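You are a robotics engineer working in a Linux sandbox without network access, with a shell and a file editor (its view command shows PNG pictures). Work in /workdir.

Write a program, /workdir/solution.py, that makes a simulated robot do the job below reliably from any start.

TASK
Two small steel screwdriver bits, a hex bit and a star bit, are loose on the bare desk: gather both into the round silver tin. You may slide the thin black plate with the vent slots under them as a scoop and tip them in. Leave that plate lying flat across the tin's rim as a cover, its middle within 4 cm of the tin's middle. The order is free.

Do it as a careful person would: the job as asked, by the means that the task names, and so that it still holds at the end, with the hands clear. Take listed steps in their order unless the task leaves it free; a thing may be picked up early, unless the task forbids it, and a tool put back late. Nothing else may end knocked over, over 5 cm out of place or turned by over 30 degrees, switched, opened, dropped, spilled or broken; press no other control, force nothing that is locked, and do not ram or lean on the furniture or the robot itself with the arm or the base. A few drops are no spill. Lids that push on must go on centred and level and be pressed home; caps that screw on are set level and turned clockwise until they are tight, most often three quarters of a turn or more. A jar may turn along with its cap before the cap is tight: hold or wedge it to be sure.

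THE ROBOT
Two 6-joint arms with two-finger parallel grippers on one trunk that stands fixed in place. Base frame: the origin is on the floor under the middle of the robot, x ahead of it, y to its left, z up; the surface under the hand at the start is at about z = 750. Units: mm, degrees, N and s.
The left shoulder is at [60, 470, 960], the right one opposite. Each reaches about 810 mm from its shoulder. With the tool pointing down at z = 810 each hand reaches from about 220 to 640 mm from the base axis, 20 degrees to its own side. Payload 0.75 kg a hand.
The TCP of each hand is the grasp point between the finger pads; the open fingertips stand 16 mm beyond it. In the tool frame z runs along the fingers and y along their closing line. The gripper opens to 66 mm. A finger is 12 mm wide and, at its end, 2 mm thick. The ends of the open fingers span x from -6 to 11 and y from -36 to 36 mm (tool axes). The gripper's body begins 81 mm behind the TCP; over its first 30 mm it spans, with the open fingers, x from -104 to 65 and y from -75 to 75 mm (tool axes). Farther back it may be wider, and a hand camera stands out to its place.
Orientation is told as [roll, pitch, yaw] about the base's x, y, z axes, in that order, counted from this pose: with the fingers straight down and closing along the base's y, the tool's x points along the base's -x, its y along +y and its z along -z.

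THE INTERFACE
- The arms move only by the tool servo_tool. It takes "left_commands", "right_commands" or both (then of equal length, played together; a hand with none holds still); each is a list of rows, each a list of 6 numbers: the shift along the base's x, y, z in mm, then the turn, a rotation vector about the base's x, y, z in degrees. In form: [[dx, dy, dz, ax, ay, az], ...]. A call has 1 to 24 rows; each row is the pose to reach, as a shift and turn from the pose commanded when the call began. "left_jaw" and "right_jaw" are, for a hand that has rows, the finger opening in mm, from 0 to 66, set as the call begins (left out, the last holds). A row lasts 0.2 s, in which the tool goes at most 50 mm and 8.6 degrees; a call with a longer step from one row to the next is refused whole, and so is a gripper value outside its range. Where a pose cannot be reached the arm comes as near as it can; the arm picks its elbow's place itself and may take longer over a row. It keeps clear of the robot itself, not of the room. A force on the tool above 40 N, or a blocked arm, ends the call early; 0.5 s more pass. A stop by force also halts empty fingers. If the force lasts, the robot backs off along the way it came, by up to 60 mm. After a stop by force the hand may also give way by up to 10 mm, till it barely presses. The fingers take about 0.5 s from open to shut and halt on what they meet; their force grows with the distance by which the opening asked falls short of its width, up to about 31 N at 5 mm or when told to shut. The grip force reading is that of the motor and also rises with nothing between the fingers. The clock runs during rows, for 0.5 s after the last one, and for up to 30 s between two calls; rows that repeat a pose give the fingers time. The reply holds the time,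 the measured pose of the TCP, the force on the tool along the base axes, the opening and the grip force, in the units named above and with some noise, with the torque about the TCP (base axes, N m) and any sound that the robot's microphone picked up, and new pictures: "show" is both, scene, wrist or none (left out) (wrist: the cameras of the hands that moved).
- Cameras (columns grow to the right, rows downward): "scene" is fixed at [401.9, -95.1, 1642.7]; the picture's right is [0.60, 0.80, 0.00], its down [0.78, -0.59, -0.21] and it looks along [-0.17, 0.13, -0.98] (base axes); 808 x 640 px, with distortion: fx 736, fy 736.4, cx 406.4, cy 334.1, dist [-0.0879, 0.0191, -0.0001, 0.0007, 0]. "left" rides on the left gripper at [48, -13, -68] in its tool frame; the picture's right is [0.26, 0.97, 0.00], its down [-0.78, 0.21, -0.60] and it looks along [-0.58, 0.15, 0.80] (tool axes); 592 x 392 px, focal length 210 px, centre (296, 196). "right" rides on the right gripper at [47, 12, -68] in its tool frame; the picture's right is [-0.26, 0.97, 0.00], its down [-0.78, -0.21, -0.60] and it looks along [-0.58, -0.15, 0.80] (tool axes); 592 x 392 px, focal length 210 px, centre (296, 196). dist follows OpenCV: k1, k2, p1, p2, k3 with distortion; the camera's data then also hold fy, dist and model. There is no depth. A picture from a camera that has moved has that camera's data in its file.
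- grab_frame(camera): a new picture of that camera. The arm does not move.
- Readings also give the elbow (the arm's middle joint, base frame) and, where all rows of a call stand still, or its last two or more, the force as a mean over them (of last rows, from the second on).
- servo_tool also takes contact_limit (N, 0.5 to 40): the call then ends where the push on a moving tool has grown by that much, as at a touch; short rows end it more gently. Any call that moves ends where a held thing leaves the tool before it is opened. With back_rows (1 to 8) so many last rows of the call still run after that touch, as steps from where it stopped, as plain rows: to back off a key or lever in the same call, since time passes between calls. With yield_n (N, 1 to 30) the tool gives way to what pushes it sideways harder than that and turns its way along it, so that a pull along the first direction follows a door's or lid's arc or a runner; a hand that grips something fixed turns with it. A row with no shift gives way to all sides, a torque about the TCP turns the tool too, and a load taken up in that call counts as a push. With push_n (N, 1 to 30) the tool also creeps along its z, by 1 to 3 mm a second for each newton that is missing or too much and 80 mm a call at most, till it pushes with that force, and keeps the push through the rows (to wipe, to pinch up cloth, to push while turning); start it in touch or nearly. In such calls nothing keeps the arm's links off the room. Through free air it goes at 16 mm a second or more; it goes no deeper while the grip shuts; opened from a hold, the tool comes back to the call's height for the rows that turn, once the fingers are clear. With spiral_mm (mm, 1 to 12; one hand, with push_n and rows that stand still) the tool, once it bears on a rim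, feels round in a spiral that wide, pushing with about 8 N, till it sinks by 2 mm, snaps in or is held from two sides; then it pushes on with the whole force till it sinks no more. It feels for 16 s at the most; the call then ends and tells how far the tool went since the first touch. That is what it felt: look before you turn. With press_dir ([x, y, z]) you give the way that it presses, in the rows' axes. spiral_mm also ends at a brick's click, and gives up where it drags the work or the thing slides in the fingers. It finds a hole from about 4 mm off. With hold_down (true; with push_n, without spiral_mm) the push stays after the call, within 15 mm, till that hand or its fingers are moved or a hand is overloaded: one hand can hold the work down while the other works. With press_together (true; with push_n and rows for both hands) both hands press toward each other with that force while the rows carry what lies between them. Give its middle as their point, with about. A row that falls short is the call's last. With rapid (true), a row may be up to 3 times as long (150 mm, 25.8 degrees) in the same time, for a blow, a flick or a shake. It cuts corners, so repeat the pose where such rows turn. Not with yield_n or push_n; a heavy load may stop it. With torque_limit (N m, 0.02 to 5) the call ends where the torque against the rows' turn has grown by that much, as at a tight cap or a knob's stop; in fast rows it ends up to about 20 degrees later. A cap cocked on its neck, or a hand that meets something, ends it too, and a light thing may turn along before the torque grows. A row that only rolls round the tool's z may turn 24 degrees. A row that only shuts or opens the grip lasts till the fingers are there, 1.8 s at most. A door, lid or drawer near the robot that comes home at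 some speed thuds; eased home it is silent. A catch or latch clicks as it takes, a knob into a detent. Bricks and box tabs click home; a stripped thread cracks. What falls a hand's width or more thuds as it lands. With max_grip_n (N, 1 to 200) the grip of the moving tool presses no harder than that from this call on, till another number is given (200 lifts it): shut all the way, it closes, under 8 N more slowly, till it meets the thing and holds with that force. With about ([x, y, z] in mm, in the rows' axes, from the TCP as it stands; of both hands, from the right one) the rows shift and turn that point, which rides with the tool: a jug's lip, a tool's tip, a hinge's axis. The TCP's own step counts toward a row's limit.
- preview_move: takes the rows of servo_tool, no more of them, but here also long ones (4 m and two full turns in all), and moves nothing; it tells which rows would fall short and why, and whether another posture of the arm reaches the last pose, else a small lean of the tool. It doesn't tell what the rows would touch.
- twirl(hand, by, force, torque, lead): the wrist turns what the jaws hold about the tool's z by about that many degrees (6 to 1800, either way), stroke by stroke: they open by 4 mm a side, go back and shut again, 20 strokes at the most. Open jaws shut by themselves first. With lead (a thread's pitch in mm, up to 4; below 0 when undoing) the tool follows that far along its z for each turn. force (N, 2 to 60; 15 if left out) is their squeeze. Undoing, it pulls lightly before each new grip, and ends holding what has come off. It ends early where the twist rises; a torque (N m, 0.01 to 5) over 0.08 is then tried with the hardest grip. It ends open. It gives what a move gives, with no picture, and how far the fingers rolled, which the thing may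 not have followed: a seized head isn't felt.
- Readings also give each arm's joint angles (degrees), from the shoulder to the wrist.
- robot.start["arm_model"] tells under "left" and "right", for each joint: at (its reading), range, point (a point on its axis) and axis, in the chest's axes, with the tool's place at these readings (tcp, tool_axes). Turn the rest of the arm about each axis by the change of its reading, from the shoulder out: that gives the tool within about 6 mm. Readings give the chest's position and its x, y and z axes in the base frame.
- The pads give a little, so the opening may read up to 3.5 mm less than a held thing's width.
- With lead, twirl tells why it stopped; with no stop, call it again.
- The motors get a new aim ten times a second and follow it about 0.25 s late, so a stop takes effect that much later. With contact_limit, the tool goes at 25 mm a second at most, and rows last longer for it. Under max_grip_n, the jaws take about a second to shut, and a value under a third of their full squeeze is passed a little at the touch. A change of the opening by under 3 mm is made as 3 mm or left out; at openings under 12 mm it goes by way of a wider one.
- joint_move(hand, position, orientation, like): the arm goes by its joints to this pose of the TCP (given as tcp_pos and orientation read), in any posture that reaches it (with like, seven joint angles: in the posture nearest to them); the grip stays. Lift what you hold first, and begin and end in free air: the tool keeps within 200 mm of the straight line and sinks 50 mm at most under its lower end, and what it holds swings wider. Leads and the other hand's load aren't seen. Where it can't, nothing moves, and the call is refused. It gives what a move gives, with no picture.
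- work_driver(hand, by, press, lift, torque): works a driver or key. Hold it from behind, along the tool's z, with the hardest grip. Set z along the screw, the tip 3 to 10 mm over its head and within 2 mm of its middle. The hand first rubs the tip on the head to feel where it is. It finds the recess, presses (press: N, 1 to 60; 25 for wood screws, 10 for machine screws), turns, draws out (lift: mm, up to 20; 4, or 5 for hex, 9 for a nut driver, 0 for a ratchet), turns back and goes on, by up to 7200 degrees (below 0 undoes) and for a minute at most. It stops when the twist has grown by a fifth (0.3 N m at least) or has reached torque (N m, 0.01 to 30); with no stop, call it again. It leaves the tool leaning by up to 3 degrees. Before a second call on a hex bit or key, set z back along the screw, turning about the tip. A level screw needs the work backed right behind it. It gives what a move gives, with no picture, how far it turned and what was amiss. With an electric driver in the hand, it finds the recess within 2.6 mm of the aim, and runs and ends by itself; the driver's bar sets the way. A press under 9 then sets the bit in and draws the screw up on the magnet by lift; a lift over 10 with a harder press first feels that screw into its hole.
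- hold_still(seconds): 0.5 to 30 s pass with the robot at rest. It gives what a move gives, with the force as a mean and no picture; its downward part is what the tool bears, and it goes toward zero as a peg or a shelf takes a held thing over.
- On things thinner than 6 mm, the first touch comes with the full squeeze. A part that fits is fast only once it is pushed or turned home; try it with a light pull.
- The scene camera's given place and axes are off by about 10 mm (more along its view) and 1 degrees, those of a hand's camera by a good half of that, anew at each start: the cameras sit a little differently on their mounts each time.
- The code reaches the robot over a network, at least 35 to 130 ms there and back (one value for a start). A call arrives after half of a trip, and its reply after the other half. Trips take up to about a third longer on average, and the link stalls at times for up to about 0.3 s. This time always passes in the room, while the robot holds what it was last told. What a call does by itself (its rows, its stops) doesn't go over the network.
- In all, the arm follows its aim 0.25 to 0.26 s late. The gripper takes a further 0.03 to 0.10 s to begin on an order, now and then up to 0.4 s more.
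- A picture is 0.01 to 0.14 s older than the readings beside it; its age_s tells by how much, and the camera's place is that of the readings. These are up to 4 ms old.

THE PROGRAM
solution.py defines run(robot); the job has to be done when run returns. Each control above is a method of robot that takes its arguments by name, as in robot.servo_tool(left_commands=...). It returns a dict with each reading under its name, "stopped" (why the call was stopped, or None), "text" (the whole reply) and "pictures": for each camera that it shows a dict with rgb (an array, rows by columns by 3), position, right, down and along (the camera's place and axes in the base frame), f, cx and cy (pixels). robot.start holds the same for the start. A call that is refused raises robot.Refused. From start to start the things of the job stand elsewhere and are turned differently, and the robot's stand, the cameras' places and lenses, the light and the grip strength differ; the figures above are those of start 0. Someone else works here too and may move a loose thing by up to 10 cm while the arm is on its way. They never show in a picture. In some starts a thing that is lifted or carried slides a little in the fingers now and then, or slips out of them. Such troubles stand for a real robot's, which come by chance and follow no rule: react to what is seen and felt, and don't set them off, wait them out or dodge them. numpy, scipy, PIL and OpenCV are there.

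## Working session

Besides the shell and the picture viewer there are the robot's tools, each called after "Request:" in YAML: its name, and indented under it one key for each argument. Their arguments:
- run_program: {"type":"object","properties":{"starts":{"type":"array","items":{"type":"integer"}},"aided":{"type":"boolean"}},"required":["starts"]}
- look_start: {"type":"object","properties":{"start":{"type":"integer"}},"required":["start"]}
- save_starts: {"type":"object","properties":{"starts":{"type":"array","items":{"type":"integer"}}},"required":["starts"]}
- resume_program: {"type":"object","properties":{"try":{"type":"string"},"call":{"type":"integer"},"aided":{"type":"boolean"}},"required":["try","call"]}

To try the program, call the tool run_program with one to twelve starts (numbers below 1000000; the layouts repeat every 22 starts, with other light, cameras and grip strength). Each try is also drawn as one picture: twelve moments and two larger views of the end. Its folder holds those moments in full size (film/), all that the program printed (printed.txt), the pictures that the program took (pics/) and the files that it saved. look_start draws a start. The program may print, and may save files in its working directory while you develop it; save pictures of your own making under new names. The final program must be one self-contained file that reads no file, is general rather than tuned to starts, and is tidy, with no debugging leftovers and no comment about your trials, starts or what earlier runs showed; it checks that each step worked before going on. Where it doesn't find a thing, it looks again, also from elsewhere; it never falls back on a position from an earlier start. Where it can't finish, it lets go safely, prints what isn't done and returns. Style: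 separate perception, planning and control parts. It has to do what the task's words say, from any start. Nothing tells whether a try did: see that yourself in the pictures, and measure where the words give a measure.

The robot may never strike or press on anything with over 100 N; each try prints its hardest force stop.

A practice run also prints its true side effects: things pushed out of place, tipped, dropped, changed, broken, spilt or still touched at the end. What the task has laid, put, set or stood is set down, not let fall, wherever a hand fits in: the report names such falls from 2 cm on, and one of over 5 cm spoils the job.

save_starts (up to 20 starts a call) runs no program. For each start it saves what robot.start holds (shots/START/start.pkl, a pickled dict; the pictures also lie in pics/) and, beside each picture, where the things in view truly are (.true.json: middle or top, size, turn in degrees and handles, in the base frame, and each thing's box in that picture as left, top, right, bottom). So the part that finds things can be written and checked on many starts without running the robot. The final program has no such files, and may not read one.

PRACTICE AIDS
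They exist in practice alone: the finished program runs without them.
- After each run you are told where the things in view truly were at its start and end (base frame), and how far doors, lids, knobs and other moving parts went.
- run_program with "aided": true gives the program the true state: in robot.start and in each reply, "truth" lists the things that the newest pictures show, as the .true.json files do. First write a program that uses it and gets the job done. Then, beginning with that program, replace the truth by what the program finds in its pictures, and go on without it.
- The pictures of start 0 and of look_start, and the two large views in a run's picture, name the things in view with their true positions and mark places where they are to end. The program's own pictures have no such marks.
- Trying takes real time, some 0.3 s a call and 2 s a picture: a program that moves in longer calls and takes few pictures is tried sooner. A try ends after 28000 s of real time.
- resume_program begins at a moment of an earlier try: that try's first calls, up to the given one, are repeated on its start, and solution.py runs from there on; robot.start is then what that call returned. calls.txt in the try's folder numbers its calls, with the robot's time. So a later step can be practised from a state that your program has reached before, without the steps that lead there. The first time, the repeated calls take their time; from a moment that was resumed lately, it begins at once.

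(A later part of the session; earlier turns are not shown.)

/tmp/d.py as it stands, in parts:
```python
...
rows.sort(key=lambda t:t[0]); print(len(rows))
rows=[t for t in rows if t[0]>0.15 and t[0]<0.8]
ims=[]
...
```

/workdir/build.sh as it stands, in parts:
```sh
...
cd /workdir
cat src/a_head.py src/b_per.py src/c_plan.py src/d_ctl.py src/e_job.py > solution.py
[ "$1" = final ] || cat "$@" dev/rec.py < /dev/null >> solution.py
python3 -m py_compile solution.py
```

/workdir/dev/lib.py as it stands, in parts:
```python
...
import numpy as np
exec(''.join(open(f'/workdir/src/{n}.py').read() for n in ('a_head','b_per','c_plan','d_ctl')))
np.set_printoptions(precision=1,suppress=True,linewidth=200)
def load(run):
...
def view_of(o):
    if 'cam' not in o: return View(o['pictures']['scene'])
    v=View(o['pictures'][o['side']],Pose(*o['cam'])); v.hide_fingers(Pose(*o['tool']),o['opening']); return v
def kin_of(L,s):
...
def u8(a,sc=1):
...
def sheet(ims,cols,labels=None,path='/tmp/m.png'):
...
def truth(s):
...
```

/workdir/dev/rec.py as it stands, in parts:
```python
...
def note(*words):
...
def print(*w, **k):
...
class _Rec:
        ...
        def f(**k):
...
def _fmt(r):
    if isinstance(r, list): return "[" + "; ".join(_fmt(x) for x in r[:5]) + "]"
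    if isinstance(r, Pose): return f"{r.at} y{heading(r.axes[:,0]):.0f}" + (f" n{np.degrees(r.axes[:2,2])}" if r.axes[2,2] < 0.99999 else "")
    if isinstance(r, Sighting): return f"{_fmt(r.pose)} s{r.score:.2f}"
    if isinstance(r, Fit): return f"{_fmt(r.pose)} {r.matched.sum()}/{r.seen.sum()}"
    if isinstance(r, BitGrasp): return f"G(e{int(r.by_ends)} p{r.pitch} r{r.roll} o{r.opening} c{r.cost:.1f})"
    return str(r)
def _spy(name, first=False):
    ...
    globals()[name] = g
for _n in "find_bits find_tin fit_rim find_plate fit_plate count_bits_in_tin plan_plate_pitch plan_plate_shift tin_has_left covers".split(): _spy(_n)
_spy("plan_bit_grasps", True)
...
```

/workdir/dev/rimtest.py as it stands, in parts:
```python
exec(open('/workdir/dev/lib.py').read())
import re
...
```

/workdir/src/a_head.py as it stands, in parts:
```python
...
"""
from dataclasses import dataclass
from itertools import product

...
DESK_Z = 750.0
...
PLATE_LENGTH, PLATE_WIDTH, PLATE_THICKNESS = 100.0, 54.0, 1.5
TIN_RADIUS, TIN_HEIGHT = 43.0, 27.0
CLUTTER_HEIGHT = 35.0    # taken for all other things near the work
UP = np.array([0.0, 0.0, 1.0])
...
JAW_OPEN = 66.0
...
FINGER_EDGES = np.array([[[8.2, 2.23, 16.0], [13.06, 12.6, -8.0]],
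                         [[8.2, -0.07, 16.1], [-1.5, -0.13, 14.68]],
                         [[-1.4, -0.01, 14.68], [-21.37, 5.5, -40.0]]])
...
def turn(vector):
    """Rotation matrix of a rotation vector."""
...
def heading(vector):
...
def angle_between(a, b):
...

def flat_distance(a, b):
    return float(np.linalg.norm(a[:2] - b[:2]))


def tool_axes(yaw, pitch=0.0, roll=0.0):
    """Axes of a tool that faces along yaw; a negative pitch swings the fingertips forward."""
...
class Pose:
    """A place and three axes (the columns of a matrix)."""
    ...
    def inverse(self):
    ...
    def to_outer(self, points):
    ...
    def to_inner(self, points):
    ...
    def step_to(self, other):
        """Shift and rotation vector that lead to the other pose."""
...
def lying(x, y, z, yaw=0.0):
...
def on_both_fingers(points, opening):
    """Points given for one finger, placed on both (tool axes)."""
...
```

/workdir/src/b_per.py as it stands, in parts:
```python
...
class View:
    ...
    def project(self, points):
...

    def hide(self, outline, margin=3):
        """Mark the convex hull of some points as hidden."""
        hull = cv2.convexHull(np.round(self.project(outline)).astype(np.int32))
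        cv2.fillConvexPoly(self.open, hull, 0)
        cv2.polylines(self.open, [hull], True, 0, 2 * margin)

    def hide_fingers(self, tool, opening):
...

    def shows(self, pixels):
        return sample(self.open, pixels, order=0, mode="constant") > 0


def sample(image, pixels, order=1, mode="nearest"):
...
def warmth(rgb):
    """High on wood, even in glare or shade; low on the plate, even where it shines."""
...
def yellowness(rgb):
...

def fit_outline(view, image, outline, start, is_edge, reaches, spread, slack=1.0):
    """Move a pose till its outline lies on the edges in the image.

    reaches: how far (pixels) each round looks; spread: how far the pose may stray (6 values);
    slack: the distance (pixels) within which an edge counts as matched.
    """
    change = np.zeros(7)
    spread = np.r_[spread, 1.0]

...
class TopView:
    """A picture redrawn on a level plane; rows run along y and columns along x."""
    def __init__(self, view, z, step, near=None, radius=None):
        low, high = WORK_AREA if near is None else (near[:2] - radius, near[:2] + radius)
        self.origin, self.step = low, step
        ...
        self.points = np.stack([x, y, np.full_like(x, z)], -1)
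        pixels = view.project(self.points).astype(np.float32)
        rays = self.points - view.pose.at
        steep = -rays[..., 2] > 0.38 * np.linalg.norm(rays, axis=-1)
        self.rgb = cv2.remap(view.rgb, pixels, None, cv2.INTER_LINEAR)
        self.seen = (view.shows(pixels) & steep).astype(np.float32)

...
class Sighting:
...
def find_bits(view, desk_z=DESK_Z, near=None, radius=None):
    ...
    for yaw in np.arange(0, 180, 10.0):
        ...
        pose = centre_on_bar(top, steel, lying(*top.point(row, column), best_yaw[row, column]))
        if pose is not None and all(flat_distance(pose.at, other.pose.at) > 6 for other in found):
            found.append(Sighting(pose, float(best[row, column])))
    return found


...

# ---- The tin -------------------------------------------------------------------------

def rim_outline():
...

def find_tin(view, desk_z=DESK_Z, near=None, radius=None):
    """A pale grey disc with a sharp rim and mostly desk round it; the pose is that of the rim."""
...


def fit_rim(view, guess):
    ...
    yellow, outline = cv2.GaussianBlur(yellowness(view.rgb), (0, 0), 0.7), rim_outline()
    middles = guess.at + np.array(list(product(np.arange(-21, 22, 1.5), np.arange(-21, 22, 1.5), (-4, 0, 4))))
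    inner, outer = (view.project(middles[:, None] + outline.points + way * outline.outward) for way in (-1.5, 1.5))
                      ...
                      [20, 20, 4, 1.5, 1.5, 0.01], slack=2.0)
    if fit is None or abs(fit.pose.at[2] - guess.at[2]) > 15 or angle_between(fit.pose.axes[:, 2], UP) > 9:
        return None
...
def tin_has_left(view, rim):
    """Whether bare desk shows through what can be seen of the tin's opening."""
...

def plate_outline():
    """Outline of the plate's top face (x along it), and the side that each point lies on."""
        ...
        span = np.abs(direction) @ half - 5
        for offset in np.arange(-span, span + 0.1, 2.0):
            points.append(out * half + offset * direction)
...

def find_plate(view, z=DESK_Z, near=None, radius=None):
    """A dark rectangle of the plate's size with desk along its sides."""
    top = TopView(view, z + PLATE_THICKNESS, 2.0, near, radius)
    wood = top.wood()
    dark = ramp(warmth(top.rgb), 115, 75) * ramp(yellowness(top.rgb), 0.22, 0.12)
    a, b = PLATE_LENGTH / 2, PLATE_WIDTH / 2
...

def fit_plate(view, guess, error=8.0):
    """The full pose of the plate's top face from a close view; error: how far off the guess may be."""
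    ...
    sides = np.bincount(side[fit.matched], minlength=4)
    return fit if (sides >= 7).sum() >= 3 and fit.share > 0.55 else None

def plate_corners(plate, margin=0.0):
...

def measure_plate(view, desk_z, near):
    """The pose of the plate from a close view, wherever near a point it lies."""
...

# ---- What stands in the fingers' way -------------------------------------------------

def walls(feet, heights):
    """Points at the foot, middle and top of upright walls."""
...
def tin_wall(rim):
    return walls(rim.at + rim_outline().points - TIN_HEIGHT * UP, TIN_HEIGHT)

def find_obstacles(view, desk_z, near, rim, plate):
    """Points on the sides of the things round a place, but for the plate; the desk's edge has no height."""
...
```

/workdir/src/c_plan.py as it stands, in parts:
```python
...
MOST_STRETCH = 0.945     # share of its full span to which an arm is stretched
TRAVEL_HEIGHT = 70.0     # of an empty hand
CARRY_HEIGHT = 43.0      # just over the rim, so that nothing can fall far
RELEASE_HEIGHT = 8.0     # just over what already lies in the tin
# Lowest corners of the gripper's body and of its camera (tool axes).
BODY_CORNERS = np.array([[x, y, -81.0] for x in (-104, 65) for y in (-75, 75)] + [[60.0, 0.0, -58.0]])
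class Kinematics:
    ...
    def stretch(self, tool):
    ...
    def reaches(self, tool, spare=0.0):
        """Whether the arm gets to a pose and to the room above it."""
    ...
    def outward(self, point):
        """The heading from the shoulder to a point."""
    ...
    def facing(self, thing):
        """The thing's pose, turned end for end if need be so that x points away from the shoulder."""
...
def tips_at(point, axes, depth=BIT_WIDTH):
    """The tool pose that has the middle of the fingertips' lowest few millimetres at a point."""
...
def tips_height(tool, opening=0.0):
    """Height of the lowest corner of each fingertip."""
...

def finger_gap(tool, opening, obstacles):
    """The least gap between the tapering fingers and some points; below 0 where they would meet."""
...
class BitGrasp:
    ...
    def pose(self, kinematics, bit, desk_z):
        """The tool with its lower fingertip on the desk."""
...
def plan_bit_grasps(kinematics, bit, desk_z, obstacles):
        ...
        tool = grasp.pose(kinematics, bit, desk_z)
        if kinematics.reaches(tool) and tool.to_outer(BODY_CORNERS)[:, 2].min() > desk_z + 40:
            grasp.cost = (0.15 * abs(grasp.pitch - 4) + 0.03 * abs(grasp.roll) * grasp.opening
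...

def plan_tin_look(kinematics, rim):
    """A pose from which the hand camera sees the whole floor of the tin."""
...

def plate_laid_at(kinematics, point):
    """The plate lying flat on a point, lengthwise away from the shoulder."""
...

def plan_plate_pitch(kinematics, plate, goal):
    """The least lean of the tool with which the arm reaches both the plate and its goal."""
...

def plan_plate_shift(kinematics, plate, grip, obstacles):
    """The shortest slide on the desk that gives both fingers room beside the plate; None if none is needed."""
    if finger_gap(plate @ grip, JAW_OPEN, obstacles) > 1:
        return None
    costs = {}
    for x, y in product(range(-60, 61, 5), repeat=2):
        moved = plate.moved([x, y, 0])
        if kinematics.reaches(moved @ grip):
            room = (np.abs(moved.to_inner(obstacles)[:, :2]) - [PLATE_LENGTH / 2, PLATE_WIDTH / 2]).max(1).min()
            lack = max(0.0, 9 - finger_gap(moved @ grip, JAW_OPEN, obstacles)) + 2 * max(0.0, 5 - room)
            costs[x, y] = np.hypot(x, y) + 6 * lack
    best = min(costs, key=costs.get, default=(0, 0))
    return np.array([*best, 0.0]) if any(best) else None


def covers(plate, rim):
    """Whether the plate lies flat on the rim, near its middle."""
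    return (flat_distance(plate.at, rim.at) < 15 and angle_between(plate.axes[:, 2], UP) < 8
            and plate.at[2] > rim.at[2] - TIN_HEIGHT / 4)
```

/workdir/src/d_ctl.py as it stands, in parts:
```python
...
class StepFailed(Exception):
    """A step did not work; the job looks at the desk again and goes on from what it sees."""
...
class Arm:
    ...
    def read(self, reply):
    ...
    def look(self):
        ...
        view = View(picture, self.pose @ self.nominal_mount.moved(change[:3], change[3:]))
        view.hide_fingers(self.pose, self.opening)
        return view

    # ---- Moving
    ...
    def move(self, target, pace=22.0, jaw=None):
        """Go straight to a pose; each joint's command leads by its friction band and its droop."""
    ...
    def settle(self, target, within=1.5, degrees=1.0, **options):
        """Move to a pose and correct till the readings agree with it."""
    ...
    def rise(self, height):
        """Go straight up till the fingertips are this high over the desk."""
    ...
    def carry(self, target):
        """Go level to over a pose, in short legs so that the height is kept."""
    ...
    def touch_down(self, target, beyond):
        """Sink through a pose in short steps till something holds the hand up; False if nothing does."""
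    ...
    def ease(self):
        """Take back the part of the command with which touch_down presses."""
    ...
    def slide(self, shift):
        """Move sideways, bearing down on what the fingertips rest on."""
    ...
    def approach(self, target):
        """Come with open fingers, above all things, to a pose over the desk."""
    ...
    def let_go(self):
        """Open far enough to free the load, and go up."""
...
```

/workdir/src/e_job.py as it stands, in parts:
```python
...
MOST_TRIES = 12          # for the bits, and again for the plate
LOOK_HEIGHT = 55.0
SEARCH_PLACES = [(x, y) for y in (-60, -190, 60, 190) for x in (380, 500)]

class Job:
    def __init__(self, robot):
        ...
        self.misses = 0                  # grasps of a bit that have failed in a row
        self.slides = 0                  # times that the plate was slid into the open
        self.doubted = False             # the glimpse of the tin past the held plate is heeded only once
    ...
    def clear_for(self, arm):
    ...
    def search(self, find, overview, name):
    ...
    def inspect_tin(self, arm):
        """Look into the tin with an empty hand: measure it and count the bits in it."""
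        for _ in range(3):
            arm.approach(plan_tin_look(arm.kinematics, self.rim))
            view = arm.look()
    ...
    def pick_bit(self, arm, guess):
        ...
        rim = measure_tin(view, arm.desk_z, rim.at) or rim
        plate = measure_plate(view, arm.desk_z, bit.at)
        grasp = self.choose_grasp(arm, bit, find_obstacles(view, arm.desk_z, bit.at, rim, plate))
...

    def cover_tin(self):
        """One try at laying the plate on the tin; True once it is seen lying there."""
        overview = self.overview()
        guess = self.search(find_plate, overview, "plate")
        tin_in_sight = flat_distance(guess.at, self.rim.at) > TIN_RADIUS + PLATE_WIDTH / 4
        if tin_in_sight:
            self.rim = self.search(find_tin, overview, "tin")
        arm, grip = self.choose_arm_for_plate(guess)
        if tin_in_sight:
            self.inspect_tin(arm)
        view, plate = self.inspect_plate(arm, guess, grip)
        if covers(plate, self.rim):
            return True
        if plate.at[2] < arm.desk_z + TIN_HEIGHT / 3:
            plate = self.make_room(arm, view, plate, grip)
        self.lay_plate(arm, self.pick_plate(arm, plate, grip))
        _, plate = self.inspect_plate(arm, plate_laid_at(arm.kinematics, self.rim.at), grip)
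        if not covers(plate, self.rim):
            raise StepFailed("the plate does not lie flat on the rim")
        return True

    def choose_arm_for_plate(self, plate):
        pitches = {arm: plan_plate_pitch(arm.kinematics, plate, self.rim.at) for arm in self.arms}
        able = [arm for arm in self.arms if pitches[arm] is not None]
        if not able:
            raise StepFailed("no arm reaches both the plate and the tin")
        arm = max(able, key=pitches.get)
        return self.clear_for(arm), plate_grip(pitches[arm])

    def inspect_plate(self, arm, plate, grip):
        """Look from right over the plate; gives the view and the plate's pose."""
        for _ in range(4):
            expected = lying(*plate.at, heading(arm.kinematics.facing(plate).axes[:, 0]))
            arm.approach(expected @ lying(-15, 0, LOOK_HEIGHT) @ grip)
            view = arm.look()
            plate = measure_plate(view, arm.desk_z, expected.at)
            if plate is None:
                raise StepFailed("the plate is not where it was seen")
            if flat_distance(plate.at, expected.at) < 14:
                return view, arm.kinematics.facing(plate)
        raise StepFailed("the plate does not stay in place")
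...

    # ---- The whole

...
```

View /tmp/m.png

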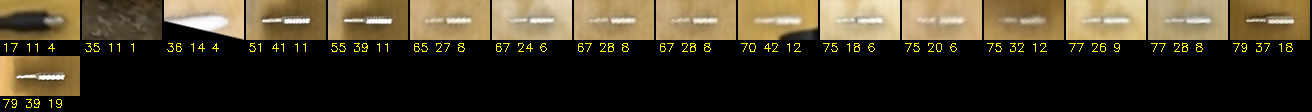

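```bash
cd /workdir && python3 - <<'E'
def sub(path, old, new):
    s=open(path).read(); assert s.count(old)==1,(path,old,s.count(old)); open(path,'w').write(s.replace(old,new))
B='src/b_per.py'
sub(B,'''        if pose is not None and all(flat_distance(pose.at, other.pose.at) > 6 for other in found):
            found.append(Sighting(pose, float(best[row, column])))
''','''        if (pose is not None and stands_alone(view, pose, best[row, column])
                and all(flat_distance(pose.at, other.pose.at) > 6 for other in found)):
            found.append(Sighting(pose, float(best[row, column])))
''')
sub(B,'''# ---- The tin ------''','''def stands_alone(view, bar, score):
    """Whether a bar is no part of a larger thing; a very clear one may have something at one side."""
    along, across = np.meshgrid(np.arange(-21, 21.1, 0.5), np.arange(-8, 8.1, 0.5))
    pixels = view.project(bar.to_outer(np.stack([along, across, 0 * along], -1)))
    yellow, seen = sample(yellowness(view.rgb), pixels), view.shows(pixels)
    zones = [(np.abs(along - 7 * end) < 7) & (side * across > 4.5) for end in (-1, 1) for side in (-1, 1)]
    zones += [(end * along > 17.5) & (np.abs(across) < 4) for end in (-1, 1)]
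    core = np.median(yellow[(np.abs(along) < 12) & (np.abs(across) < 1.1)])
    steps = sorted(np.percentile(yellow[zone & seen], 25) - core for zone in zones if (zone & seen).sum() > 5)
    return len(steps) > 2 and (steps[0] > max(0.43 * steps[-1], 0.03) or (score > 0.28 and steps[2] > 0.12))


# ---- The tin ------''')
s=open('/tmp/d.py').read().replace("rows=[t for t in rows if t[0]>0.15 and t[0]<0.8]","")
open('/tmp/d.py','w').write(s)
E
python3 /tmp/d.py
```

```text
115
```

View /tmp/m.png

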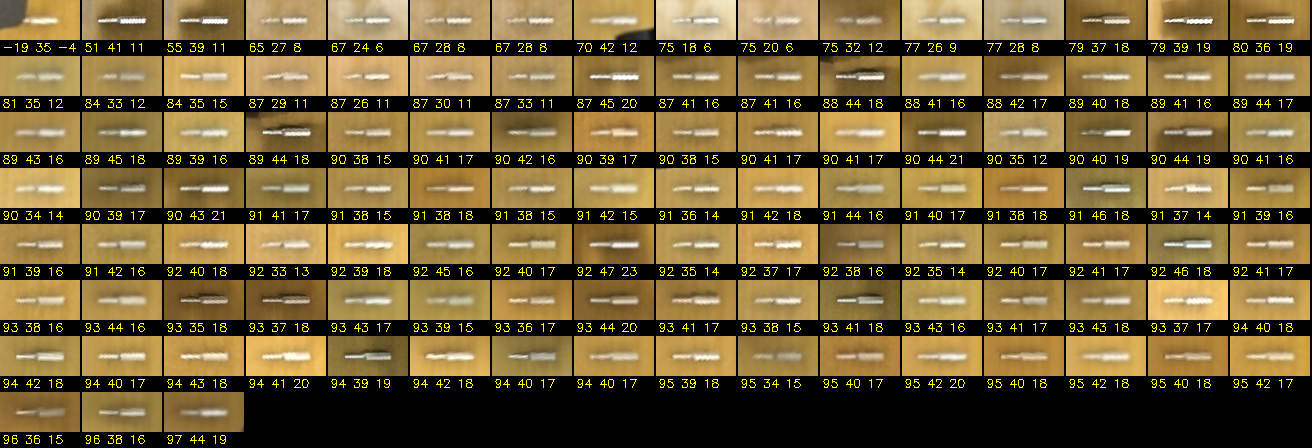

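```bash
cd /workdir && python3 - <<'E'
def sub(path, old, new):
    s=open(path).read(); assert s.count(old)==1,(path,old,s.count(old)); open(path,'w').write(s.replace(old,new))
def between(path,a,b,new):
    s=open(path).read(); i=s.index(a); j=s.index(b,i); open(path,'w').write(s[:i]+new+s[j:])
A,B,C,D,E='src/a_head.py','src/b_per.py','src/c_plan.py','src/d_ctl.py','src/e_job.py'
sub(A,'from dataclasses import dataclass\n','from copy import copy\nfrom dataclasses import dataclass\n')
sub(A,'''def flat_distance(a, b):''','''def tilt(pose):
    return angle_between(pose.axes[:, 2], UP)


def flat_distance(a, b):''')
sub(B,'angle_between(fit.pose.axes[:, 2], UP) > 9','tilt(fit.pose) > 9')
between(B,'    def hide(self','    def shows','''    def without(self, points):
        """The same view with the convex hull of some points hidden."""
        other, hull = copy(self), cv2.convexHull(np.round(self.project(points)).astype(np.int32))
        other.open = cv2.polylines(cv2.fillConvexPoly(self.open.copy(), hull, 0), [hull], True, 0, 6)
        return other

    def without_fingers(self, tool, opening):
        body = np.r_[FINGER_EDGES.reshape(-1, 3), [[22, 45, -22], [10, 80, -40], [-45, 8, -62]]]
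        first, second = np.split(tool.to_outer(on_both_fingers(body, opening)), 2)
        return self.without(first).without(second)

''')
sub(D,'''        view.hide_fingers(self.pose, self.opening)
        return view
''','''        return view.without_fingers(self.pose, self.opening)
''')
sub('dev/lib.py',"v.hide_fingers(Pose(*o['tool']),o['opening']); return v","return v.without_fingers(Pose(*o['tool']),o['opening'])")
sub(B,'(sides >= 7).sum() >= 3 and fit.share > 0.55','(sides >= 5).sum() >= 3 and sides.sum() >= 40 and fit.share > 0.55')
between(B,'def measure_plate','# ---- What stands','''def refit_plate(view, guess, rim, error=4.0):
    """As fit_plate, for a plate whose edges may be lost against the tin's dark inside."""
    return fit_plate(view, guess, error) or fit_plate(view.without(rim_points(rim)), guess, error)


def measure_plate(view, desk_z, near, rim):
    """The pose of the plate from a close view, whether it lies on the desk, on the tin or against it."""
    outside, guesses = view.without(rim_points(rim)), []
    for height in (0.0, TIN_HEIGHT / 2, TIN_HEIGHT):
        found = find_plate(outside, desk_z + height, near, 130)
        if found is None:
            continue
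        if height != TIN_HEIGHT / 2:
            guesses.append(found.pose)
        elif flat_distance(found.pose.at, rim.at) < TIN_RADIUS + PLATE_LENGTH * 0.65:
            leans = [(0, 20), (0, -20), (30, 0), (-30, 0), (15, 17), (-15, 17), (15, -17), (-15, -17)]
            guesses += [found.pose @ Pose(np.zeros(3), turn([*lean, 0])) for lean in leans]
    fits = filter(None, (fit_plate(part, guess) for guess in guesses for part in (view, outside)))
    best = max(fits, key=lambda fit: fit.matched.sum() * fit.share, default=None)
    return best and best.pose


''')
sub(B,'''def find_tin(view''','''def rim_points(rim):
    return rim.at + rim_outline().points


def find_tin(view''')
sub(B,'walls(rim.at + rim_outline().points - TIN_HEIGHT * UP','walls(rim_points(rim) - TIN_HEIGHT * UP')

between(C,'def plan_tin_look','def plate_laid_at','''def plan_tin_look(kinematics, mount, rim):
    """A pose from which the hand camera sees the whole tin, just short of the fingertips."""
    for pitch in range(0, -41, -5):
        tool = tips_at(rim.at + (TRAVEL_HEIGHT - TIN_HEIGHT) * UP, tool_axes(kinematics.outward(rim.at), pitch))
        camera = tool @ mount
        ray = camera.axes @ [0.0, -0.33, 1.0]
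        tool = tool.moved(rim.at - camera.at - ray * (rim.at[2] - camera.at[2]) / ray[2])
        if kinematics.stretch(tool) < MOST_STRETCH:
            break
    return tool


@dataclass
class PlateGrasp:
    """A pinch across the plate's long edges, some way from its middle."""
    pitch: float
    along: float = 0.0
    cost: float = 0.0

    @property
    def grip(self):
        """The tool's pose in the plate's frame, with the fingertips level with its underside."""
        return tips_at(np.array([self.along, 0, -PLATE_THICKNESS]), tool_axes(0, self.pitch), PLATE_THICKNESS)


''')
between(C,'def plan_plate_pitch','def plan_plate_shift','''def plan_plate_grasp(kinematics, plate, rim):
    """The grasp nearest to upright and central that reaches both the plate and the tin, or None."""
    plate, laid, usable = kinematics.facing(plate), plate_laid_at(kinematics, rim.at), []
    for grasp in (PlateGrasp(*way) for way in product(range(5, -41, -5), range(-30, 31, 10))):
        tools = plate @ grasp.grip, laid @ grasp.grip
        if all(kinematics.reaches(tool) and clears_desk(tool, rim.at[2] - TIN_HEIGHT) for tool in tools):
            grasp.cost = (0.2 * abs(grasp.pitch + 10) + 0.4 * abs(grasp.along)
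                          + 2.0 * (not all(kinematics.reaches(tool, 0.02) for tool in tools)))
            if plate.at[2] > rim.at[2] - 0.75 * TIN_HEIGHT:
                grasp.cost += 2.0 * max(0.0, 2 - finger_gap(tools[0], JAW_OPEN, tin_wall(rim)))
            usable.append(grasp)
    return min(usable, key=lambda grasp: grasp.cost, default=None)


def plan_plate_look(kinematics, plate):
    """A pose from which the hand camera sees the whole plate and the desk beside it."""
    level = lying(*plate.at, heading(kinematics.facing(plate).axes[:, 0]))
    tools = [level @ lying(-20, 0, LOOK_HEIGHT) @ PlateGrasp(pitch).grip for pitch in range(-5, -36, -5)]
    return next((tool for tool in tools if kinematics.stretch(tool) < MOST_STRETCH), tools[-1])


def low_spot(plate):
    """A point on the plate: its middle, or one near its lower edge if it leans."""
    downhill = -plate.axes[2, :2] * (tilt(plate) > LEANING)
    return plate.to_outer([*(np.clip(5 * downhill, -1, 1) * [PLATE_LENGTH / 2 - 16, PLATE_WIDTH / 2 - 12]), 0])


def rests_in_tin(plate, rim):
    """Whether the plate has no foot on the desk."""
    return flat_distance(low_spot(plate), rim.at) < TIN_RADIUS


''')
between(C,'def plan_plate_shift','def covers','''def plan_plate_shift(kinematics, plate, grip, obstacles):
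    """The shortest slide that leaves the plate flat with room for both fingers; None if none is needed."""
    if tilt(plate) < LEANING and finger_gap(plate @ grip, JAW_OPEN, obstacles) > 1:
        return None
    flat = lying(*plate.at[:2], obstacles[:, 2].min() + PLATE_THICKNESS, heading(plate.axes[:, 0]))
    costs = {}
    for x, y in product(range(-75, 76, 5), repeat=2):
        moved = flat.moved([x, y, 0])
        if kinematics.reaches(moved @ grip):
            room = (np.abs(moved.to_inner(obstacles)[:, :2]) - [PLATE_LENGTH / 2, PLATE_WIDTH / 2]).max(1).min()
            lack = max(0.0, 9 - finger_gap(moved @ grip, JAW_OPEN, obstacles)) + 2 * max(0.0, 8 - room)
            costs[x, y] = np.hypot(x, y) + 6 * lack
    best = min(costs, key=costs.get, default=(0, 0))
    return np.array([*best, 0.0]) if any(best) else None


''')
sub(C,'''    return (flat_distance(plate.at, rim.at) < 15 and angle_between(plate.axes[:, 2], UP) < 8
            and plate.at[2] > rim.at[2] - TIN_HEIGHT / 4)
''','''    return flat_distance(plate.at, rim.at) < 15 and tilt(plate) < LEANING and abs(plate.at[2] - rim.at[2]) < 8
''')
sub(C,'CARRY_HEIGHT = 43.0 ','LOOK_HEIGHT = 55.0       # of the fingertips over what the hand camera is to measure\nCARRY_HEIGHT = 43.0 ')
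sub(C,'# Lowest corners','LEANING = 9.0            # a tilt that the errors of the readings do not explain\n# Lowest corners')
sub(C,'tool.to_outer(BODY_CORNERS)[:, 2].min() > desk_z + 40:','clears_desk(tool, desk_z):')
sub(C,'def finger_gap','''def clears_desk(tool, desk_z):
    """Whether the gripper's body stays above all that lies on the desk."""
    return tool.to_outer(BODY_CORNERS)[:, 2].min() > desk_z + CLUTTER_HEIGHT + 3


def finger_gap''')

sub(E,'LOOK_HEIGHT = 55.0\n','')
sub(E,'plan_tin_look(arm.kinematics, self.rim)','plan_tin_look(arm.kinematics, arm.nominal_mount, self.rim)')
sub(E,'measure_plate(view, arm.desk_z, bit.at)','measure_plate(view, arm.desk_z, bit.at, rim)')
sub(E,'''        self.slides = 0 ''','''        self.coverer = None              # the arm that has measured the tin for laying the plate
        self.slides = 0 ''')
between(E,'    def cover_tin','    # ---- The whole','''    def cover_tin(self):
        """One try at laying the plate on the tin; True once it is seen lying there."""
        overview = self.overview()
        plate = self.search(find_plate, overview, "plate")
        if self.coverer is None or flat_distance(plate.at, self.rim.at) > TIN_RADIUS + PLATE_LENGTH / 2:
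            self.rim = self.search(find_tin, overview, "tin")
            arm, self.coverer = self.choose_arm_for_plate(plate), None
            self.inspect_tin(arm)
            self.coverer = arm
        arm = self.coverer
        view, plate = self.inspect_plate(arm, plate)
        if covers(plate, self.rim):
            return True
        if not rests_in_tin(plate, self.rim):
            plate = self.make_room(arm, view, plate)
        self.lay_plate(arm, self.pick_plate(arm, plate))
        _, plate = self.inspect_plate(arm, plate_laid_at(arm.kinematics, self.rim.at))
        if not covers(plate, self.rim):
            raise StepFailed("the plate does not lie flat on the rim")
        return True

    def choose_arm_for_plate(self, plate):
        grasps = {arm: plan_plate_grasp(arm.kinematics, plate, self.rim) for arm in self.arms}
        able = [arm for arm in self.arms if grasps[arm] is not None]
        if not able:
            raise StepFailed("no arm reaches both the plate and the tin")
        return self.clear_for(min(able, key=lambda arm: grasps[arm].cost))

    def choose_grip(self, arm, plate):
        grasp = plan_plate_grasp(arm.kinematics, plate, self.rim)
        if grasp is None:
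            self.coverer = None
            raise StepFailed("the plate is out of reach")
        return grasp.grip

    def inspect_plate(self, arm, expected):
        """Look from right over the plate; gives the view and the plate's pose."""
        for _ in range(4):
            arm.approach(plan_plate_look(arm.kinematics, expected))
            view = arm.look()
            plate = measure_plate(view, arm.desk_z, expected.at, self.rim)
            if plate is None:
                raise StepFailed("the plate is not where it was seen")
            if flat_distance(plate.at, expected.at) < 16:
                return view, arm.kinematics.facing(plate)
            expected = plate
        raise StepFailed("the plate does not stay in place")

    def follow_plate(self, arm, plate):
        fit = refit_plate(arm.look(), plate, self.rim)
        if fit is None:
            raise StepFailed("the plate is no longer where it was")
        return fit.pose

    def make_room(self, arm, view, plate):
        """Where the plate leans on the tin or has no room beside it, slide it into the open."""
        grip = self.choose_grip(arm, lying(*plate.at[:2], arm.desk_z, heading(plate.axes[:, 0])))
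        obstacles = find_obstacles(view, arm.desk_z, plate.at, self.rim, plate)
        shift = plan_plate_shift(arm.kinematics, plate, grip, obstacles)
        if shift is None or self.slides >= MOST_SLIDES:
            return plate
        axes = turn([0, 0, heading(plate.axes[:, 0])]) @ grip.axes
        arm.settle(tips_at(low_spot(plate) + 22 * UP, axes), within=3.0, pace=12, jaw=14)
        plate = self.follow_plate(arm, plate)
        if not arm.touch_down(tips_at(low_spot(plate) + 3 * UP, axes), 9):
            raise StepFailed("the fingertips do not meet the plate")
        self.slides += 1
        arm.slide(shift)
        arm.rise(LOOK_HEIGHT)
        slid = lying(*(plate.at + shift)[:2], arm.desk_z, heading(plate.axes[:, 0]))
        return self.make_room(arm, *self.inspect_plate(arm, slid))

    def pick_plate(self, arm, plate):
        """Pinch the plate's long edges with both fingertips level; gives its pose in the hand."""
        grip = self.choose_grip(arm, plate).moved(np.zeros(3), [self.roll_trim, 0, 0])
        arm.settle((plate @ grip).moved(20 * UP), within=2.0, degrees=0.6, pace=12)
        for _ in range(4):
            plate = self.follow_plate(arm, plate)
            arm.settle((plate @ grip).moved(6 * UP), within=1.5, degrees=0.4, pace=12)
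            plate = self.follow_plate(arm, plate)
            arm.touch_down(plate @ grip, 4)
            plate = self.follow_plate(arm, plate)
            _, aside, high, roll = grip.step_to(plate.inverse() @ arm.pose)[:4]
            note("grip error", np.array([aside, high, roll]))
            if abs(aside) < 4.5 and (high < -2 or (high < 0.8 and abs(roll) < 0.5)):
                break
            arm.move(arm.pose.moved(12 * UP))
        else:
            raise StepFailed("the fingertips do not come level beside the plate")
        if not arm.grip(PLATE_WIDTH):
            pushed = plate.to_inner(self.follow_plate(arm, plate).at)[1]
            self.roll_trim -= 0.6 * np.sign(pushed)
            raise StepFailed("the fingers missed the plate's edges")
        return arm.pose.inverse() @ self.follow_plate(arm, plate)

    def lay_plate(self, arm, held):
        laid = plate_laid_at(arm.kinematics, self.rim.at)
        if not arm.kinematics.reaches(laid @ held.inverse(), -0.02):
            raise StepFailed("the tin is out of reach")
        drooping = tips_height(arm.pose).min() - plate_corners(arm.pose @ held)[:, 2].min()
        arm.rise(CARRY_HEIGHT + max(drooping - 8, 0))
        arm.carry(laid @ held.inverse())
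        view = arm.look()
        fit = refit_plate(view, arm.pose @ held, self.rim)
        if fit is not None:
            held = arm.pose.inverse() @ fit.pose
        if not self.doubted and tin_has_left(view.without(plate_corners(arm.pose @ held, 1)), self.rim):
            self.doubted = True
            raise StepFailed("the tin is no longer where it was")
        if not arm.touch_down(laid @ held.inverse(), 10):
            raise StepFailed("the plate does not meet the rim")
        arm.ease()
        arm.let_go()

''')
sub(E,'SEARCH_PLACES =','MOST_SLIDES = 5\nSEARCH_PLACES =')
sub('dev/rec.py','find_plate fit_plate count_bits_in_tin plan_plate_pitch','find_plate measure_plate refit_plate count_bits_in_tin plan_plate_grasp')
sub('dev/rec.py','''    return str(r)''','''    if isinstance(r, PlateGrasp): return f"P(p{r.pitch} a{r.along} c{r.cost:.1f})"
    return str(r)''')
E
./build.sh; cat > /tmp/b.py <<'E'
exec(open('/workdir/dev/lib.py').read())
for r,n,rim in [('21',92,[397.7,-9.5,779.9]),('21',178,[401,-29,777.5])]:
    o=load('011_start'+r)[n]; t0=time.time(); p=measure_plate(view_of(o),o['desk_z'],np.array(rim),lying(*rim)); print(r,n,p and (p.at-rim,tilt(p)),time.time()-t0)
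for r in ['0','13','9','11','2']:
    L=load('011_start'+r)
    n=[n for n,o in L.items() if 'cam' in o and any(s[0]=='tin_has_left' for s in o.get('spy',[]))][-1]
    rim=[s for s in L[n]['spy'] if s[0]=='tin_has_left'][0][2][0][0]
    n=[k for k,o in L.items() if k>n and 'cam' in o][0]; o=L[n]
    t0=time.time(); p=measure_plate(view_of(o),o['desk_z'],rim,lying(*rim)); print(r,n,p and (p.at-rim,tilt(p)),time.time()-t0)
for s in range(22): print(s,truth(s)['tin'][:2],truth(s)['plate'][:2] if truth(s)['plate'] is not None else None,end='; ')
E
python3 /tmp/b.py
```

```text
21 92 None 0.8394780158996582
21 178 (array([-106.9,   93.6,    0.6]), 38.1475578939502) 0.9018857479095459
0 106 None 0.7283935546875
13 98 None 0.7181735038757324
9 340 None 1.1916027069091797
11 117 (array([2.8, 0.9, 0.8]), 1.0262665238708428) 0.6537332534790039
2 218 None 0.758263111114502
0 [394. -24.] [350. 130.]; 1 [391. -50.] [350. 130.]; 2 [395. -37.] [400. 180.]; 3 [338. -22.] [350. 130.]; 4 [429.  39.] [400. 230.]; 5 [377. -37.] [350. 130.]; 6 [364. -46.] [350. 180.]; 7 [341. -27.] [350. 130.]; 8 [425. -61.] [350. 130.]; 9 [333.  81.] [350. 180.]; 10 [385. -16.] [350. 130.]; 11 [407. -19.] [350. 130.]; 12 [398. -23.] [350. 130.]; 13 [ 338. -111.] [350. 130.]; 14 [392. -41.] [400. 180.]; 15 [433. -36.] [350. 130.]; 16 [445. -21.] [400. 130.]; 17 [420.  15.] [400. 180.]; 18 [396. -42.] [400. 130.]; 19 [389. -24.] [350. 130.]; 20 [384. -70.] [350.  80.]; 21 [400. -13.] [350. 130.]; 
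```

```bash
cd /workdir && cat > /tmp/b.py <<'E'
exec(open('/workdir/dev/lib.py').read())
ims=[];lab=[]
for r in ['21','0','13','9','11','2']:
    L=load('011_start'+r)
    n=[n for n,o in L.items() if 'cam' in o and any(s[0]=='tin_has_left' for s in o.get('spy',[]))][-1]
    rim=[s for s in L[n]['spy'] if s[0]=='tin_has_left'][0][2][0][0]
    n=[k for k,o in L.items() if k>n and 'cam' in o][0]; o=L[n]; v=view_of(o); rim=lying(*rim)
    out=v.without(rim_points(rim)); f=find_plate(out,rim.at[2],rim.at,130)
    g=plate_laid_at(kin_of(L,o['side']),rim.at)
    ff=refit_plate(v,g,rim,6)
    print(r,n,f and (f.pose.at-rim.at,heading(f.pose.axes[:,0]),round(f.score,2)),heading(g.axes[:,0]),ff and (ff.pose.at-rim.at,ff.matched.sum(),ff.seen.sum()))
    im=u8(v.rgb*(0.6+0.6*out.open[...,None]))
    for p in v.project(g.to_outer(plate_outline()[0].points)): cv2.circle(im,(int(p[0]+.5),int(p[1]+.5)),1,(0,0,255),-1)
    ims.append(im[:260,100:500]); lab.append(r)
sheet(ims,3,lab)
E
python3 /tmp/b.py
```

```text
21 92 (array([-12. ,  -8. ,   1.5]), 138.0, 0.2) -54.84610879481855 (array([-5.7,  2.6, 15.8]), np.int64(86), np.int64(138))
0 106 (array([-112. ,  -86. ,    1.5]), 53.99999999999999, 0.24) -56.0287563719496 (array([ 4.1, -1.3,  3.3]), np.int64(95), np.int64(138))
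13 98 (array([-108. ,  -70. ,    1.5]), 96.00000000000001, 0.19) -64.35735263242616 (array([-1.1, -3.8,  2.3]), np.int64(89), np.int64(132))
9 340 (array([-84. , -34. ,   1.5]), 24.0, 0.19) -55.153594031021306 (array([-0.6, -3.9,  1.6]), np.int64(88), np.int64(134))
11 117 (array([2. , 2. , 1.5]), 126.0, 0.2) -54.566752318799104 (array([2.8, 0.9, 0.8]), np.int64(100), np.int64(138))
2 218 (array([-86. , -62. ,   1.5]), 48.00000000000001, 0.22) -56.235946492064656 (array([-0.3, -1.2,  0.5]), np.int64(85), np.int64(125))
```

View /tmp/m.png

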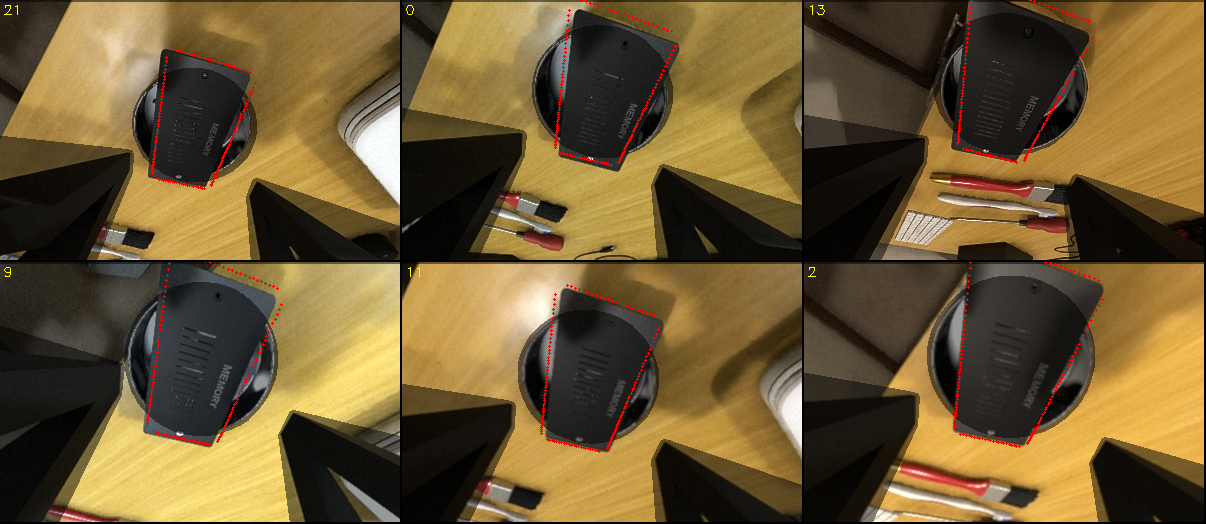

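```bash
cd /workdir && cat > dev/ed.py <<'E'
def sub(path, old, new):
    s=open(path).read(); assert s.count(old)==1,(path,old,s.count(old)); open(path,'w').write(s.replace(old,new))
def between(path,a,b,new):
    s=open(path).read(); i=s.index(a); j=s.index(b,i); open(path,'w').write(s[:i]+new+s[j:])
A,B,C,D,E=('/workdir/src/'+n for n in ('a_head.py','b_per.py','c_plan.py','d_ctl.py','e_job.py'))
E
python3 - <<'E'
exec(open('/workdir/dev/ed.py').read())
sub(B,'''def fit_outline(''','''def place_outline(view, image, outline, poses, shifts, width, rise):
    """Of all poses with all shifts, the one that has most of the outline on a full rise of the image."""
    scores = []
    for pose in poses:
        inner, outer = (view.project(pose.to_outer(outline.points + way * outline.outward) + shifts[:, None])
                        for way in (-width / 2, width / 2))
        steps = np.clip(sample(image, outer) - sample(image, inner), -rise / 3, rise)
        scores.append((steps * view.shows(outer)).sum(1))
    pose, shift = np.unravel_index(np.argmax(scores), np.shape(scores))
    return poses[pose].moved(shifts[shift])


def level_shifts(most, step):
    steps = np.arange(-most, most + 0.1, step)
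    return np.array(list(product(steps, steps, [0.0])))


def fit_outline(''')
between(B,'    middles = guess.at +','    if fit is None or abs(fit.pose','''    start = place_outline(view, yellow, outline, [guess.moved(up * UP) for up in (-4, 0, 4)],
                          level_shifts(21, 1.5), 3.0, 0.09)
    fit = fit_outline(view, yellow, outline, start, lambda low, high: (high - low > 0.04) & (low < 0.16),
                      (4, 3), [20, 20, 4, 1.5, 1.5, 0.01], slack=2.0)
''')
sub(B,'''        pixels = view.project(self.points).astype(np.float32)
''','''        self.pixels = view.project(self.points).astype(np.float32)
''')
sub(B,'cv2.remap(view.rgb, pixels, None','cv2.remap(view.rgb, self.pixels, None')
sub(B,'(view.shows(pixels) & steep)','(view.shows(self.pixels) & steep)')
sub(B,'''def find_plate(view, z=DESK_Z, near=None, radius=None):
    """A dark rectangle of the plate's size with desk along its sides."""
    top = TopView(view, z + PLATE_THICKNESS, 2.0, near, radius)
    wood = top.wood()
''','''def find_plate(view, z=DESK_Z, near=None, radius=None, rim=None):
    """A dark rectangle of the plate's size with desk, or the tin, along its sides."""
    top = TopView(view, z + PLATE_THICKNESS, 2.0, near, radius)
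    wood = top.wood()
    if rim is not None:
        wood[~view.without(rim_points(rim)).shows(top.pixels)] = 0.8
''')
sub(B,'def plate_outline():','def plate_outline(spacing=2.0):')
sub(B,'np.arange(-span, span + 0.1, 2.0)','np.arange(-span, span + 0.1, spacing)')
sub(B,'def fit_plate(view, guess, error=8.0):','def fit_plate(view, guess, error=4.0):')
between(B,'def refit_plate','# ---- What stands','''def refit_plate(view, guess, rim):
    """As fit_plate, for a plate whose edges may be lost against the tin's dark inside."""
    return fit_plate(view, guess) or fit_plate(view.without(rim_points(rim)), guess)


def leaning_poses(level, desk_z):
    """A level pose tipped in all the ways that the tin could prop up, with one corner on the desk."""
    poses = []
    for roll, pitch in product(range(-36, 37, 12), range(-36, 37, 9)):
        pose = level @ Pose(np.zeros(3), turn([roll, pitch, 0]))
        if 14 < tilt(pose) < 40:
            poses.append(pose.moved(UP * (desk_z + PLATE_THICKNESS - plate_corners(pose)[:, 2].min())))
    return poses


def measure_plate(view, desk_z, near, rim):
    """The pose of the plate from a close view, whether it lies on the desk, on the tin or against it."""
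    fits = []
    for height in (0.0, TIN_HEIGHT, 0.6 * TIN_HEIGHT):
        found = find_plate(view, desk_z + height, near, 130, rim)
        if found is None or (height and flat_distance(found.pose.at, rim.at) > TIN_RADIUS + 0.65 * PLATE_LENGTH):
            continue
        poses = [found.pose @ lying(0, 0, 0, yaw) for yaw in range(-10, 11, 5)]
        if 0 < height < TIN_HEIGHT:
            poses = [pose for level in poses for pose in leaning_poses(level, desk_z)]
        start = place_outline(view, warmth(view.rgb), plate_outline(5.5)[0], poses, level_shifts(12, 3), 5.0, 30.0)
        fits.append(refit_plate(view, start, rim))
        if fits[-1] and fits[-1].share > 0.9 and fits[-1].matched.sum() > 90:
            break
    best = max(filter(None, fits), key=lambda fit: fit.matched.sum(), default=None)
    return best and best.pose


''')
E
./build.sh; cat > /tmp/b.py <<'E'
exec(open('/workdir/dev/lib.py').read())
for r in ['21','0','13','9','11','2']:
    L=load('011_start'+r)
    n=[n for n,o in L.items() if 'cam' in o and any(s[0]=='tin_has_left' for s in o.get('spy',[]))][-1]
    rim=[s for s in L[n]['spy'] if s[0]=='tin_has_left'][0][2][0][0]; side=L[n]['side']
    ns=[k for k,o in L.items() if k>n and 'cam' in o]
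    for n in ns[:3]:
        o=L[n]; t0=time.time(); p=measure_plate(view_of(o),o['desk_z'],rim,lying(*rim)); print(r,n,o['side']==side,p and (p.at-rim,round(tilt(p),1)),round(time.time()-t0,1))
bad=0;tot=0
for r in sorted(glob.glob('/workdir/runs/01[01]_*')):
    L=load(os.path.basename(r))
    for n,o in L.items():
        sp=[s for s in o.get('spy',[]) if s[0]=='fit_plate' and s[1]!='None']
        if 'cam' in o and sp and any(s[0]=='find_plate' for s in o['spy']) and not any(s[0]=='find_bits' for s in o['spy']):
            ref=np.array(sp[0][1][1:].split(']')[0].split(),float)
            if ref[2]>765: continue
            rim=truth(int(r.split('start')[1]))['tin']+[0,0,13]
            p=measure_plate(view_of(o),o['desk_z'],o['tool'][0],lying(*rim)); tot+=1
            if p is None or np.linalg.norm(p.at-ref)>2: print(r[-12:],n,ref,p and p.at)
print(tot)
E
python3 /tmp/b.py
```

```text
21 92 True (array([-2.4, -2.7,  0.7]), 3.1) 1.0
21 98 False None 1.0
21 106 False None 1.1
0 106 True (array([ 4.1, -1.3,  3.3]), 2.6) 0.9
0 112 False (array([4.3, 1.2, 3.6]), 1.0) 0.9
0 120 False (array([ 7.8, -3.7,  7.8]), 1.1) 0.9
13 98 True (array([-0.9, -4.1,  1.6]), 4.8) 1.1
13 104 False None 1.1
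13 110 False None 1.2
9 340 True (array([-0.6, -3.9,  1.6]), 0.6) 1.0
9 345 True (array([ 20.9, -12.6,  27.2]), 40.4) 1.0
9 352 True None 1.1
11 117 True (array([2.8, 0.9, 0.8]), 1.0) 0.9
11 122 True (array([1.3, 0.2, 0.8]), 1.2) 0.9
11 128 True (array([40.4, -3.4, -7.5]), 44.8) 1.0
2 218 True (array([-0.5, -1.1,  0.7]), 1.2) 1.1
2 224 False (array([  9.6,   1.4, -11.2]), 17.8) 1.1
2 232 False (array([-2. , -5.3,  2.6]), 1.4) 1.1
25
```

```bash
cd /workdir && cat > /tmp/b.py <<'E'
exec(open('/workdir/dev/lib.py').read())
ims=[];lab=[]
for r,k in [('21',98),('13',104),('9',345),('9',352),('11',128),('2',224)]:
    L=load('011_start'+r)
    n=[n for n,o in L.items() if 'cam' in o and any(s[0]=='tin_has_left' for s in o.get('spy',[]))][-1]
    rim=lying(*[s for s in L[n]['spy'] if s[0]=='tin_has_left'][0][2][0][0])
    o=L[k]; v=view_of(o); out=v.without(rim_points(rim)); im=u8(v.rgb*(0.7+0.5*out.open[...,None]))
    for h,c in ((27,(0,255,0)),(16,(255,0,0))):
        f=find_plate(v,o['desk_z']+h,rim.at,130,rim)
        if f: cv2.polylines(im,[v.project(plate_corners(f.pose)).astype(np.int32)],True,c,1)
    p=measure_plate(v,o['desk_z'],rim.at,rim)
    if p: cv2.polylines(im,[v.project(plate_corners(p)).astype(np.int32)],True,(0,0,255),1)
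    ims.append(im[:240,100:500]); lab.append(r)
sheet(ims,3,lab)
E
python3 /tmp/b.py
```

```text
(no output)
```

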